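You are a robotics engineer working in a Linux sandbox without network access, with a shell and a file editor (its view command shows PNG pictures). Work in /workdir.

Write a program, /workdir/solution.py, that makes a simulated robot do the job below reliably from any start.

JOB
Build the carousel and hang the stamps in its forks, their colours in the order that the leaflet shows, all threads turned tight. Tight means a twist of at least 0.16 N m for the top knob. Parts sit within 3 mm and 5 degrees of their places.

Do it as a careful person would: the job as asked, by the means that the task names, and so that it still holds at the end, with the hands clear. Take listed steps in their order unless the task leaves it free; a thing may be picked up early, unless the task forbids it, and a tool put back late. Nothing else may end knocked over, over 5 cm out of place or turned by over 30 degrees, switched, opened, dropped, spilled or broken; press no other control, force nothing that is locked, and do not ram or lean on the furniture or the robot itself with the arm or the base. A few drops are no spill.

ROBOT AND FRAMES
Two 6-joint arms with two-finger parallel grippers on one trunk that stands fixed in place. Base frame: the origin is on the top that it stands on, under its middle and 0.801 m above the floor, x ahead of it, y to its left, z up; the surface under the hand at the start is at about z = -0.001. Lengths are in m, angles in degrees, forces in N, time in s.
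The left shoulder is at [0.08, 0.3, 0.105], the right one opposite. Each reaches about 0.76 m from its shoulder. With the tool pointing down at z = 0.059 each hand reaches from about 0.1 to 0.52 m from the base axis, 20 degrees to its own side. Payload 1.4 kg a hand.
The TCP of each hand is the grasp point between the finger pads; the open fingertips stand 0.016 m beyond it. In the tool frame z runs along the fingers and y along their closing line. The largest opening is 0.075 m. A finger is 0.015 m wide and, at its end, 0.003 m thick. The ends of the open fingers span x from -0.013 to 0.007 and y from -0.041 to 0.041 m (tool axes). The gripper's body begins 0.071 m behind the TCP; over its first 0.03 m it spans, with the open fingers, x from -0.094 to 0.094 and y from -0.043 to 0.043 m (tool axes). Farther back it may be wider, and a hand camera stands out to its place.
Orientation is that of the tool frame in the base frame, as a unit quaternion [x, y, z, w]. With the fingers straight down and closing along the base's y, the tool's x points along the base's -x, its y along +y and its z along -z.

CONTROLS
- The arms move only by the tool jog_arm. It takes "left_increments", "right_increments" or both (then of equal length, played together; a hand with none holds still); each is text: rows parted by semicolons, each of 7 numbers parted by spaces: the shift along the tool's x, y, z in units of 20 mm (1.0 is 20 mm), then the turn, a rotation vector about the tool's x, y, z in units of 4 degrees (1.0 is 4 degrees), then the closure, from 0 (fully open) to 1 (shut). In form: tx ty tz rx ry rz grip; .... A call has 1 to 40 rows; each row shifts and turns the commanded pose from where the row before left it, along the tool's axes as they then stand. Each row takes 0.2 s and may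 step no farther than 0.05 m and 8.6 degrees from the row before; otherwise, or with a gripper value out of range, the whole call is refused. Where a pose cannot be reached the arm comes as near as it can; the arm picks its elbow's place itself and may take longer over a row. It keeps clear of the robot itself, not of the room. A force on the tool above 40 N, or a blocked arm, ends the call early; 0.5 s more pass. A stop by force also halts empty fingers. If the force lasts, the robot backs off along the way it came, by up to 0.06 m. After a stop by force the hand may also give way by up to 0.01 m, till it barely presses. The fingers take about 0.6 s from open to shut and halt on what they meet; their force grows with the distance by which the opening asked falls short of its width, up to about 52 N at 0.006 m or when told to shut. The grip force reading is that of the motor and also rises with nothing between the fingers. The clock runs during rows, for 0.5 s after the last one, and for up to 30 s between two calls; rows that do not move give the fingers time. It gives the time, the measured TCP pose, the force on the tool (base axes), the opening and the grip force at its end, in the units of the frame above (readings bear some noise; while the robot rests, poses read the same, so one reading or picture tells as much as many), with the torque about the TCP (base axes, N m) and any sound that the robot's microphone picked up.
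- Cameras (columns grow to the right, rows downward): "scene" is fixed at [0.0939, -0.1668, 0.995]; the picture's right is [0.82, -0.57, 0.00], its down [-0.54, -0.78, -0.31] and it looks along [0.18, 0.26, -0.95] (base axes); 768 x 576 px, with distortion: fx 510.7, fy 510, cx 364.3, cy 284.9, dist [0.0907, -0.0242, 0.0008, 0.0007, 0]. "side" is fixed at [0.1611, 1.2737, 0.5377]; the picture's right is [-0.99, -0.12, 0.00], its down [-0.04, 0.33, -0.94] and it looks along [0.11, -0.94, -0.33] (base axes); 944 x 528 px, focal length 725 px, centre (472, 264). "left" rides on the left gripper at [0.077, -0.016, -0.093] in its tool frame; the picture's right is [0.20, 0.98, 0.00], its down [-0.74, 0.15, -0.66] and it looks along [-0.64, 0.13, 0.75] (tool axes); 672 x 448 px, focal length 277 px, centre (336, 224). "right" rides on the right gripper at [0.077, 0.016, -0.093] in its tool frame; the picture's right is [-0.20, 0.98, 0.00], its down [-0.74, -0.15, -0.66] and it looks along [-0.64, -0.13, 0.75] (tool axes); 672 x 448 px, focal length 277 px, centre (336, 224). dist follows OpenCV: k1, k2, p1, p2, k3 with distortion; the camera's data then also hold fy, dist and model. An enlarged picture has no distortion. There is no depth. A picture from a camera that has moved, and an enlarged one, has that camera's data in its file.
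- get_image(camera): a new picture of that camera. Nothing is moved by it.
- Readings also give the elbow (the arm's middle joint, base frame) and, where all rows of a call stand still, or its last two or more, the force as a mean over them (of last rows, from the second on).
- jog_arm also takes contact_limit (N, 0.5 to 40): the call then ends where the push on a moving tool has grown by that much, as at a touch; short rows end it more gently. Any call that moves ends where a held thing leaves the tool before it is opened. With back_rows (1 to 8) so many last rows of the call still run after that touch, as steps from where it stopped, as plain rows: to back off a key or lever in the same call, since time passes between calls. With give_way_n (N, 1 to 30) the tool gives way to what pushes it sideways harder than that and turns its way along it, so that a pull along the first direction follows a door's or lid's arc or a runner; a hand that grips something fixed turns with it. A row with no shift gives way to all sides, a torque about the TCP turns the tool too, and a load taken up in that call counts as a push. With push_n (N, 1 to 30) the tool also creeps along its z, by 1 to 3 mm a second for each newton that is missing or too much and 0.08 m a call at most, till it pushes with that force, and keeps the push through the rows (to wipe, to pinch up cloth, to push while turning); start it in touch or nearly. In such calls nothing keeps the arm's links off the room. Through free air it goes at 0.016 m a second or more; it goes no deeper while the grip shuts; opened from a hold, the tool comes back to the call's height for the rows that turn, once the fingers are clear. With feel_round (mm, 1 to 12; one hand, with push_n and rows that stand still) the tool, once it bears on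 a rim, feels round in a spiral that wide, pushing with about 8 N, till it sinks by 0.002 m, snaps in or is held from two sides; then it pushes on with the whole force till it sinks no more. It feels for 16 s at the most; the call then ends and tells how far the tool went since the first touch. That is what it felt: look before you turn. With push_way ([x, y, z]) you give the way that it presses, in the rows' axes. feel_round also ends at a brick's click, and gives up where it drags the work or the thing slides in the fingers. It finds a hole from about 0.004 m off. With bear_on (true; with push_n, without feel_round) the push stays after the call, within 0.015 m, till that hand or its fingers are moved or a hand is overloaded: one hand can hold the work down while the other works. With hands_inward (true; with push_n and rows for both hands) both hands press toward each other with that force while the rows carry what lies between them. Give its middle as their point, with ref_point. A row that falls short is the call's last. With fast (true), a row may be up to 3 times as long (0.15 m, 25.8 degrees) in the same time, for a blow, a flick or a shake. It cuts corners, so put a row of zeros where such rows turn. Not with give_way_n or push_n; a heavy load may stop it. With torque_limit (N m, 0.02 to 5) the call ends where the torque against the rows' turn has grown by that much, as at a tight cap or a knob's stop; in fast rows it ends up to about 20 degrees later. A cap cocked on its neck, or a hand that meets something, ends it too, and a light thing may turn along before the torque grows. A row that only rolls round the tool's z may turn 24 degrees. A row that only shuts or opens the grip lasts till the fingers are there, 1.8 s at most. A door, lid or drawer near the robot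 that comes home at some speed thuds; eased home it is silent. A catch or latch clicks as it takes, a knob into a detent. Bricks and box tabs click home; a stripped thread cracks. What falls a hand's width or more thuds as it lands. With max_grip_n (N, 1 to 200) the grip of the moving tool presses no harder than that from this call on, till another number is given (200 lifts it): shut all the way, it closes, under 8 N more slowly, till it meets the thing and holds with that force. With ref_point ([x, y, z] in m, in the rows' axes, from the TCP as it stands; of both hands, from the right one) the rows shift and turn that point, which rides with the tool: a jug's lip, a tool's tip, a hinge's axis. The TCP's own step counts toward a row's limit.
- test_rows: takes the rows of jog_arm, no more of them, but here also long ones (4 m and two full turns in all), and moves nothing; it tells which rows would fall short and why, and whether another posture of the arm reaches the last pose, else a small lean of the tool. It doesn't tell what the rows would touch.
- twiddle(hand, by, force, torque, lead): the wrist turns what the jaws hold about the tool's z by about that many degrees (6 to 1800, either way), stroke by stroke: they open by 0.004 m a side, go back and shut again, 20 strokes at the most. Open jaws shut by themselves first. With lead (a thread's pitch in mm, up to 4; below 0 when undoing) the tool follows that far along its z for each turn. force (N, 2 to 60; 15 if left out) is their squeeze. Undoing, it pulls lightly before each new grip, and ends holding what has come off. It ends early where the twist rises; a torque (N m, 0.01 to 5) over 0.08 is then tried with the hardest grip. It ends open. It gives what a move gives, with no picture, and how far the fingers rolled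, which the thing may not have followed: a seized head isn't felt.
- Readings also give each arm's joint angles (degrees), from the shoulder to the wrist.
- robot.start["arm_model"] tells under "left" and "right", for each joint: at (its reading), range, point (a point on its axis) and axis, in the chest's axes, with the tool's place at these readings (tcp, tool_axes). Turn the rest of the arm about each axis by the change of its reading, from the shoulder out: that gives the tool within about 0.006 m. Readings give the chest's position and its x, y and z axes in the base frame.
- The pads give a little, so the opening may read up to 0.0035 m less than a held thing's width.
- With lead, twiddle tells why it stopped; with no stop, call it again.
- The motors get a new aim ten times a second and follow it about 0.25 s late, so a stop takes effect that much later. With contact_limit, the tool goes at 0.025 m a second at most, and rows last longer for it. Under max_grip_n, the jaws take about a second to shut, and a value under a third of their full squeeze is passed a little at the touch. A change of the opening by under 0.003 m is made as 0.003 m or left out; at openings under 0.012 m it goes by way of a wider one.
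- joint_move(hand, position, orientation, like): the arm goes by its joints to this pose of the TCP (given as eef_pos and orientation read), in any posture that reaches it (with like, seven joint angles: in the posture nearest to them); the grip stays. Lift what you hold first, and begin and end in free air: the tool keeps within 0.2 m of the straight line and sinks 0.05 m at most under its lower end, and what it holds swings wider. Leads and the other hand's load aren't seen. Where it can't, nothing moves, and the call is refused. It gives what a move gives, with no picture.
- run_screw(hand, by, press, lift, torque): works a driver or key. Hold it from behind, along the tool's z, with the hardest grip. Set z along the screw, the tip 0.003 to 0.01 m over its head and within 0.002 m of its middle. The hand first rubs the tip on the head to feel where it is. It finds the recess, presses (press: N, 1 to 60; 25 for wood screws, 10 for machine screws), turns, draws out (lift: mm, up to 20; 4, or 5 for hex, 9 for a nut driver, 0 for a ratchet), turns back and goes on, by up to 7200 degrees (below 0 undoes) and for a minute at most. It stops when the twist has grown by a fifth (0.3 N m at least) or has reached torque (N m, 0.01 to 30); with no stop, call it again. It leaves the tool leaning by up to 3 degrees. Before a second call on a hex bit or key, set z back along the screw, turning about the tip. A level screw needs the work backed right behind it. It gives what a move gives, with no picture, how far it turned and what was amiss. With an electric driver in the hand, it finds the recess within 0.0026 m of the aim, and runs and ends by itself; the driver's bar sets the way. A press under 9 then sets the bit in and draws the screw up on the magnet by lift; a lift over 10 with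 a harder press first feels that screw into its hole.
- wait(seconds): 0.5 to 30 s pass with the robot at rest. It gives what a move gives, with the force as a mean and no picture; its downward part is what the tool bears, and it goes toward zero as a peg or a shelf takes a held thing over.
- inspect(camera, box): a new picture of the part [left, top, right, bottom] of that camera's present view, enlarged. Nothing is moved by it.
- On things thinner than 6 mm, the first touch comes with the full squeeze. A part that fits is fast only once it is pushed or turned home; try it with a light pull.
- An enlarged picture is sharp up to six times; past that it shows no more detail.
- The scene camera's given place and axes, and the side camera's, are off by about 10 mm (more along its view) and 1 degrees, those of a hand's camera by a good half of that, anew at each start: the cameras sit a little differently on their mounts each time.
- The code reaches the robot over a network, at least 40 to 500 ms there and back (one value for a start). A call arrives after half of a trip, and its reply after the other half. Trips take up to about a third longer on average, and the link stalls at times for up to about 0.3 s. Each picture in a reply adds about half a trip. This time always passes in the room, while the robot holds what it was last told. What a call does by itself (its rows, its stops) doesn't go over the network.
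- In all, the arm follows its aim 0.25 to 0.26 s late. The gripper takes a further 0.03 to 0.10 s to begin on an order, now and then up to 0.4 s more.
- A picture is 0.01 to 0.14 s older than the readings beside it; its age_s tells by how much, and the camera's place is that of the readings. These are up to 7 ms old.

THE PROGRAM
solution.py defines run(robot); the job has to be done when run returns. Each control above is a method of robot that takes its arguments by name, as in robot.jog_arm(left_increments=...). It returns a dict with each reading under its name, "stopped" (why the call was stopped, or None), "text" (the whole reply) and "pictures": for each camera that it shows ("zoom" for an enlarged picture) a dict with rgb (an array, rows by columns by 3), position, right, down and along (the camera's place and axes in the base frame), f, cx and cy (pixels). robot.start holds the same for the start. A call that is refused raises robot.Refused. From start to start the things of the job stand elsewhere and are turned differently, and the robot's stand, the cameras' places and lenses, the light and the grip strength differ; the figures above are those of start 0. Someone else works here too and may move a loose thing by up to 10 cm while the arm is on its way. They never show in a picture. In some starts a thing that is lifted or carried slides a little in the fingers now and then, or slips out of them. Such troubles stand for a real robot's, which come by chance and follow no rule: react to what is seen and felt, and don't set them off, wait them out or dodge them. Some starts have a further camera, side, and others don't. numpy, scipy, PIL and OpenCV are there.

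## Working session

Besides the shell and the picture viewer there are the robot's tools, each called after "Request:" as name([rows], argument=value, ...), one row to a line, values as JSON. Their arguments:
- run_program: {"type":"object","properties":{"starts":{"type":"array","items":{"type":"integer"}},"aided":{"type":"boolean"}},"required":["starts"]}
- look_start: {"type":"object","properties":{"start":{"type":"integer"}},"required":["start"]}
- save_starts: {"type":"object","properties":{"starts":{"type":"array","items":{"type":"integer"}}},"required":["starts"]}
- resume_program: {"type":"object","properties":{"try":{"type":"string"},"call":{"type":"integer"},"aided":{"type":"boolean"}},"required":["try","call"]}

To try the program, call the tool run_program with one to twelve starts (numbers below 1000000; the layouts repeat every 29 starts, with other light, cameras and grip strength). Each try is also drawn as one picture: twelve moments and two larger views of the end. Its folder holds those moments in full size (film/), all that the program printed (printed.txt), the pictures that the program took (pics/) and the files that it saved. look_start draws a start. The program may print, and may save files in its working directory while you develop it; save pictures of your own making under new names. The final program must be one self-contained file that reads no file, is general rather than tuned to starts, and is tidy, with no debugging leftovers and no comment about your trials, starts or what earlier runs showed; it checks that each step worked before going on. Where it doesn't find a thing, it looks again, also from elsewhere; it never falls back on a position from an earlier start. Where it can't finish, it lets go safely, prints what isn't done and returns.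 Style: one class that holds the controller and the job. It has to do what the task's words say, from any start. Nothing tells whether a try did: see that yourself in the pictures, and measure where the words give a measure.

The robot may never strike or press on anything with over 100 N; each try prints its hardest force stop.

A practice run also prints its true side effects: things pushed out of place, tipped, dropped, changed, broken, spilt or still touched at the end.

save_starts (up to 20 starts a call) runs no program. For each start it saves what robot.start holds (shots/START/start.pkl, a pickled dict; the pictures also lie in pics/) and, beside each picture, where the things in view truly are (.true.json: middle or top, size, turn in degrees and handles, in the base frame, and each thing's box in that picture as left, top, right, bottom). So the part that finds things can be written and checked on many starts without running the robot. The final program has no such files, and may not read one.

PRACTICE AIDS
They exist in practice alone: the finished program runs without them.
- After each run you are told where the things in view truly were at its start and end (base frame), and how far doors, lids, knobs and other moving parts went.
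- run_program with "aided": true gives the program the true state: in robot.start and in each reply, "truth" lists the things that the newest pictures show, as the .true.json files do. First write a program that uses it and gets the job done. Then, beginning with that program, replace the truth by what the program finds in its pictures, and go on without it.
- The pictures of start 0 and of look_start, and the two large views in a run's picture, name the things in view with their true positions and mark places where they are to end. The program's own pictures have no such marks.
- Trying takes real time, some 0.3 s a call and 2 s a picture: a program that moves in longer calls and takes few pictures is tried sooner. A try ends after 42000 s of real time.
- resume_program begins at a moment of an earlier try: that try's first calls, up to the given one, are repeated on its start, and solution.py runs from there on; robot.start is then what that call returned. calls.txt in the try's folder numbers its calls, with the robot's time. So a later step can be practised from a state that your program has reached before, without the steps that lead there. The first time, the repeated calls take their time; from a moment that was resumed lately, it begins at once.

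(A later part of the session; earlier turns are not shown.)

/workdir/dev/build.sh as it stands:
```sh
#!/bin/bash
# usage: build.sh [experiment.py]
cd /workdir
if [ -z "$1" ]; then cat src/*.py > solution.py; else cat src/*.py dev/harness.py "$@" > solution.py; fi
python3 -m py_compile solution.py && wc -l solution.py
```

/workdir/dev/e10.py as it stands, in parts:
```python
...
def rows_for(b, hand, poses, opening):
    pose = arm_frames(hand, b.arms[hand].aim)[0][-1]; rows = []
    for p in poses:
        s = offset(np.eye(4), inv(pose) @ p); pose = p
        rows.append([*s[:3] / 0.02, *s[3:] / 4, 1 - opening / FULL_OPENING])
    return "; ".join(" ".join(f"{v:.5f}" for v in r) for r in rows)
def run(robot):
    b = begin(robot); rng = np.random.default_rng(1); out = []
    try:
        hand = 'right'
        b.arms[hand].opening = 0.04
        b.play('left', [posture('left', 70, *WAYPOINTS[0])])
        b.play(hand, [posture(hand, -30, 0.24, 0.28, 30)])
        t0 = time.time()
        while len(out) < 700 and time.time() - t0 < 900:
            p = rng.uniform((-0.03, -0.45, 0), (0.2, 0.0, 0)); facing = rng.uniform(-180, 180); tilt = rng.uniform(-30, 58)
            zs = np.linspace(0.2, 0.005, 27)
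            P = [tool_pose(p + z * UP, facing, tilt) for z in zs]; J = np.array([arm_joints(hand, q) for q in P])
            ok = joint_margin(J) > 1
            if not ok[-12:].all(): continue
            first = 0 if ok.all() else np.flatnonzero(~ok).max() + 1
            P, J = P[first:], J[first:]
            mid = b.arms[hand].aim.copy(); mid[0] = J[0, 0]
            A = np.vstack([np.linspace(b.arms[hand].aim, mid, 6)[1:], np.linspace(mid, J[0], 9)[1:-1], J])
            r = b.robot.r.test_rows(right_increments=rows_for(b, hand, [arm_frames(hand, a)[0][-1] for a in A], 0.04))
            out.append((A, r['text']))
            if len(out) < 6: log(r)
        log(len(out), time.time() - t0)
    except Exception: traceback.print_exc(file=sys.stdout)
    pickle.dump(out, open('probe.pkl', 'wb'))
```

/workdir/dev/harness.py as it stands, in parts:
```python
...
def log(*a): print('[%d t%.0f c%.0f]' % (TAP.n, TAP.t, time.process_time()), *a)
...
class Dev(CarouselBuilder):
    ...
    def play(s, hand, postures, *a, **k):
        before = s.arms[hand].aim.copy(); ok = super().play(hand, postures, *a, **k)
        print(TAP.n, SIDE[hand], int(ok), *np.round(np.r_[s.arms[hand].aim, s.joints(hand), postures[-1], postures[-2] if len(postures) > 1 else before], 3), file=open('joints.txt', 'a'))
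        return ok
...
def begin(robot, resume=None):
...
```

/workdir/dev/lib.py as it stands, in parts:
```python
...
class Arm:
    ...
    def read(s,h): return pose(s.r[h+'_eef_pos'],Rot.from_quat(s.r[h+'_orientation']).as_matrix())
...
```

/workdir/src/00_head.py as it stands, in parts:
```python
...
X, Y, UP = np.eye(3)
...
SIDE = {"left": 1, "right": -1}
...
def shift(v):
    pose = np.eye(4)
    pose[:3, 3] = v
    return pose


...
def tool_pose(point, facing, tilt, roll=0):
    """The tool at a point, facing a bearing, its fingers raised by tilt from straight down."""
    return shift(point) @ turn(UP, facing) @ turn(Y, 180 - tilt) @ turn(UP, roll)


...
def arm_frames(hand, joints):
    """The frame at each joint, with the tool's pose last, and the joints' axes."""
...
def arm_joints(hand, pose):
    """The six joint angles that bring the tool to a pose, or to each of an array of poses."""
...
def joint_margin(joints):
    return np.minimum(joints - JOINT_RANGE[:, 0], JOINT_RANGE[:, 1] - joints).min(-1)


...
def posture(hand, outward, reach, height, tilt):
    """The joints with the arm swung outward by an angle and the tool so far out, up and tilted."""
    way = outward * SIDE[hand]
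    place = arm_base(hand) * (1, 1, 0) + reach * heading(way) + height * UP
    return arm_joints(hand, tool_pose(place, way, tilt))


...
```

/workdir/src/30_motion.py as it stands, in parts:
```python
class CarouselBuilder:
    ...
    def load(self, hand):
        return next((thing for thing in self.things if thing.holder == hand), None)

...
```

```bash
cd /workdir && python3 - <<'E'
s=open('dev/e10.py').read(); s=s[:s.index('def run')]
s+='''def run(robot):
    b = begin(robot); rng = np.random.default_rng(1)
    try:
        for h in SIDE: b.play(h, [posture(h, 80, 0.33, 0.22, 28)])
        free, hit = pickle.load(open('/workdir/dev/fh.pkl', 'rb'))
        ask = lambda h, T, o: b.robot.r.test_rows(**{h + '_increments': rows_for(b, h, [T], o)})['text']
        for name, S in (('free', free), ('hit', hit)):
            for o in (0.04, 0.075, 0.0):
                C = Counter(re.sub(r'-?[0-9.]+', 'N', ask('right', arm_frames('right', j)[0][-1], o))[38:] for j in S[::len(S) // 50])
                for k, v in C.items(): log(name, o, v, k)
        for name, p, o in (('knob', (0.05, -0.156, 0.011), 0.046), ('tube8', (0.158, -0.36, 0.008), 0.04)):
          for h in SIDE:
            for tilt in (-14, 0, 14, 28, 40, 50):
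                s = ''
                for facing in range(-180, 180, 15):
                    T = tool_pose(p, facing, tilt) @ shift(-0.008 * UP)
                    if joint_margin(arm_joints(h, T)) < 3: s += ' '; continue
                    s += 'x' if 'no clear' in ask(h, T, o) else 'O'
                log(name, '%5s %3d' % (h, tilt), '|' + s + '|')
    except Exception: traceback.print_exc(file=sys.stdout)
'''
open('dev/e11.py','w').write(s)
E
cp /tmp/fh.pkl dev/; dev/build.sh dev/e11.py
```

```text
2146 solution.py
```

Request:
run_program(starts=[37])

```text
start 37: the program ran to its end; ended at 129 s after 552 calls; force stops 0; side effects: none; picture: runs/020_start37/film.png
truly, at the start (base frame, m): carousel foot middle [0.306, -0.026, 0.102], turned -96.0 degrees; spacer tube middle [0.139, -0.358, 0.007], turned 96.0 degrees; large wheel middle [0.319, -0.211, 0.015], turned -94.0 degrees; office stamp middle [0.346, 0.212, 0.04], turned -14.0 degrees; office stamp middle [0.388, 0.259, 0.04], turned -94.0 degrees; office stamp middle [0.33, 0.308, 0.04], turned -180.0 degrees; office stamp middle [0.263, 0.351, 0.04], turned -160.0 degrees; office stamp middle [0.259, 0.214, 0.04], turned 128.0 degrees; office stamp middle [0.401, 0.108, 0.04], turned 153.0 degrees; spacer tube middle [0.213, -0.394, 0.04], turned 122.0 degrees; small wheel middle [0.364, -0.394, 0.015], turned -14.0 degrees; office stamp middle [0.391, 0.309, 0.04], turned -28.0 degrees; office stamp middle [0.262, 0.283, 0.04], turned 98.0 degrees; office stamp middle [0.243, 0.125, 0.04], turned -94.0 degrees; office stamp middle [0.32, 0.264, 0.04], turned -94.0 degrees; top knob middle [0.197, -0.162, 0.023], turned 30.0 degrees
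truly, at the end (base frame, m): carousel foot middle [0.306, -0.026, 0.102], turned -96.0 degrees; spacer tube middle [0.139, -0.358, 0.007], turned 96.0 degrees; large wheel middle [0.319, -0.211, 0.015], turned -94.0 degrees; office stamp middle [0.346, 0.212, 0.04], turned -14.0 degrees; office stamp middle [0.388, 0.259, 0.04], turned -94.0 degrees; office stamp middle [0.33, 0.308, 0.04], turned -180.0 degrees; office stamp middle [0.263, 0.351, 0.04], turned -160.0 degrees; office stamp middle [0.259, 0.214, 0.04], turned 128.0 degrees; office stamp middle [0.401, 0.108, 0.04], turned 153.0 degrees; spacer tube middle [0.213, -0.394, 0.04], turned 122.0 degrees; small wheel middle [0.364, -0.394, 0.015], turned -14.0 degrees; office stamp middle [0.391, 0.309, 0.04], turned -28.0 degrees; office stamp middle [0.262, 0.283, 0.04], turned 98.0 degrees; office stamp middle [0.243, 0.125, 0.04], turned -94.0 degrees; office stamp middle [0.32, 0.264, 0.04], turned -94.0 degrees; top knob middle [0.197, -0.162, 0.023], turned 30.0 degrees
```

```bash
cd /workdir && d=$(ls -d runs/* | tail -1); cut -c1-260 $d/log.txt
```

```text
[2 t7 c0] free 0.04 30 w N: joint N at its end (N is at the shoulder); short by N m and N degrees; another posture of the arm reaches the last pose)
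[2 t7 c0] free 0.04 3 w N: joint N at its end (N is at the shoulder); short by N m and N degrees; no clear posture reaches the last pose from here; it does with the tool turned by [N, N, N] degrees about the base axes)
[2 t7 c0] free 0.04 1 w N: joint N at its end (N is at the shoulder); short by N m and N degrees; no clear posture reaches the last pose from here)
[2 t7 c0] free 0.04 3 w N: the arm would meet the robot's body; short by N m and N degrees; no clear posture reaches the last pose from here; it does with the tool turned by [N, N, N] degrees about the base axes)
[2 t7 c0] free 0.04 10 
[2 t7 c0] free 0.04 4 w N: the arm would meet the robot's body; short by N m and N degrees; another posture of the arm reaches the last pose)
[2 t7 c1] free 0.075 30 w N: joint N at its end (N is at the shoulder); short by N m and N degrees; another posture of the arm reaches the last pose)
[2 t7 c1] free 0.075 3 w N: joint N at its end (N is at the shoulder); short by N m and N degrees; no clear posture reaches the last pose from here; it does with the tool turned by [N, N, N] degrees about the base axes)
[2 t7 c1] free 0.075 1 w N: joint N at its end (N is at the shoulder); short by N m and N degrees; no clear posture reaches the last pose from here)
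[2 t7 c1] free 0.075 3 w N: the arm would meet the robot's body; short by N m and N degrees; no clear posture reaches the last pose from here; it does with the tool turned by [N, N, N] degrees about the base axes)
[2 t7 c1] free 0.075 10 
[2 t7 c1] free 0.075 4 w N: the arm would meet the robot's body; short by N m and N degrees; another posture of the arm reaches the last pose)
[2 t7 c1] free 0.0 30 w N: joint N at its end (N is at the shoulder); short by N m and N degrees; another posture of the arm reaches the last pose)
[2 t7 c1] free 0.0 3 w N: joint N at its end (N is at the shoulder); short by N m and N degrees; no clear posture reaches the last pose from here; it does with the tool turned by [N, N, N] degrees about the base axes)
[2 t7 c1] free 0.0 1 w N: joint N at its end (N is at the shoulder); short by N m and N degrees; no clear posture reaches the last pose from here)
[2 t7 c1] free 0.0 3 w N: the arm would meet the robot's body; short by N m and N degrees; no clear posture reaches the last pose from here; it does with the tool turned by [N, N, N] degrees about the base axes)
[2 t7 c1] free 0.0 10 
[2 t7 c1] free 0.0 4 w N: the arm would meet the robot's body; short by N m and N degrees; another posture of the arm reaches the last pose)
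[2 t7 c1] hit 0.04 11 w N: joint N at its end (N is at the shoulder); short by N m and N degrees; no clear posture reaches the last pose from here; it does with the tool turned by [N, N, N] degrees about the base axes)
[2 t7 c1] hit 0.04 7 w N: the arm would meet the robot's body; short by N m and N degrees; no clear posture reaches the last pose from here)
[2 t7 c1] hit 0.04 30 w N: the arm would meet the robot's body; short by N m and N degrees; no clear posture reaches the last pose from here; it does with the tool turned by [N, N, N] degrees about the base axes)
[2 t7 c1] hit 0.04 2 w N: joint N at its end (N is at the shoulder); short by N m and N degrees; another posture of the arm reaches the last pose)
[2 t7 c1] hit 0.04 1 w N: joint N at its end (N is at the shoulder); short by N m and N degrees; no clear posture reaches the last pose from here)
[2 t7 c1] hit 0.075 11 w N: joint N at its end (N is at the shoulder); short by N m and N degrees; no clear posture reaches the last pose from here; it does with the tool turned by [N, N, N] degrees about the base axes)
[2 t7 c1] hit 0.075 7 w N: the arm would meet the robot's body; short by N m and N degrees; no clear posture reaches the last pose from here)
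[2 t7 c1] hit 0.075 30 w N: the arm would meet the robot's body; short by N m and N degrees; no clear posture reaches the last pose from here; it does with the tool turned by [N, N, N] degrees about the base axes)
[2 t7 c1] hit 0.075 2 w N: joint N at its end (N is at the shoulder); short by N m and N degrees; another posture of the arm reaches the last pose)
[2 t7 c1] hit 0.075 1 w N: joint N at its end (N is at the shoulder); short by N m and N degrees; no clear posture reaches the last pose from here)
[2 t7 c1] hit 0.0 11 w N: joint N at its end (N is at the shoulder); short by N m and N degrees; no clear posture reaches the last pose from here; it does with the tool turned by [N, N, N] degrees about the base axes)
[2 t7 c1] hit 0.0 7 w N: the arm would meet the robot's body; short by N m and N degrees; no clear posture reaches the last pose from here)
[2 t7 c1] hit 0.0 30 w N: the arm would meet the robot's body; short by N m and N degrees; no clear posture reaches the last pose from here; it does with the tool turned by [N, N, N] degrees about the base axes)
[2 t7 c1] hit 0.0 2 w N: joint N at its end (N is at the shoulder); short by N m and N degrees; another posture of the arm reaches the last pose)
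[2 t7 c1] hit 0.0 1 w N: joint N at its end (N is at the shoulder); short by N m and N degrees; no clear posture reaches the last pose from here)
[2 t7 c1] knob  left -14 |xx         xxxx       xx|
[2 t7 c1] knob  left   0 |xxxxxxxxxxxxxx        xx|
[2 t7 c1] knob  left  14 |xxxxxxOOxxxxxx         x|
[2 t7 c1] knob  left  28 |xxxxxOxxOxxxx          x|
[2 t7 c1] knob  left  40 |xxxxOOxxxOxxx           |
[2 t7 c1] knob  left  50 |xxxxOOxxxxxx            |
[2 t7 c1] knob right -14 |xxxxx    xxxxxxOOxxxxxxx|
[2 t7 c1] knob right   0 |xxxx      xxxxxxOOxxxOxx|
[2 t7 c1] knob right  14 |xx         xxxxxxxxxxxxx|
[2 t7 c1] knob right  28 |x           xxxxxxxxxxxx|
[2 t7 c1] knob right  40 |              xxxxxxxxxx|
[2 t7 c1] knob right  50 |               xxx  xxx |
[2 t7 c1] tube8  left -14 |                        |
[2 t7 c1] tube8  left   0 |                        |
[2 t7 c1] tube8  left  14 |                        |
[2 t7 c1] tube8  left  28 |                        |
[2 t7 c1] tube8  left  40 |                        |
[2 t7 c1] tube8  left  50 |     xxxx               |
[2 t7 c1] tube8 right -14 |xxxxxxxOOOxxxxOOxxxxx   |
[2 t7 c1] tube8 right   0 | xxxxxxxOxxxxxxxxxx     |
[2 t7 c1] tube8 right  14 |   xxxxxxxxxxxxxxx      |
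[2 t7 c1] tube8 right  28 |    xxxxxxxxxxxxx       |
[2 t7 c1] tube8 right  40 |      xxxx xxxx         |
[2 t7 c1] tube8 right  50 |       xxx xx           |
```

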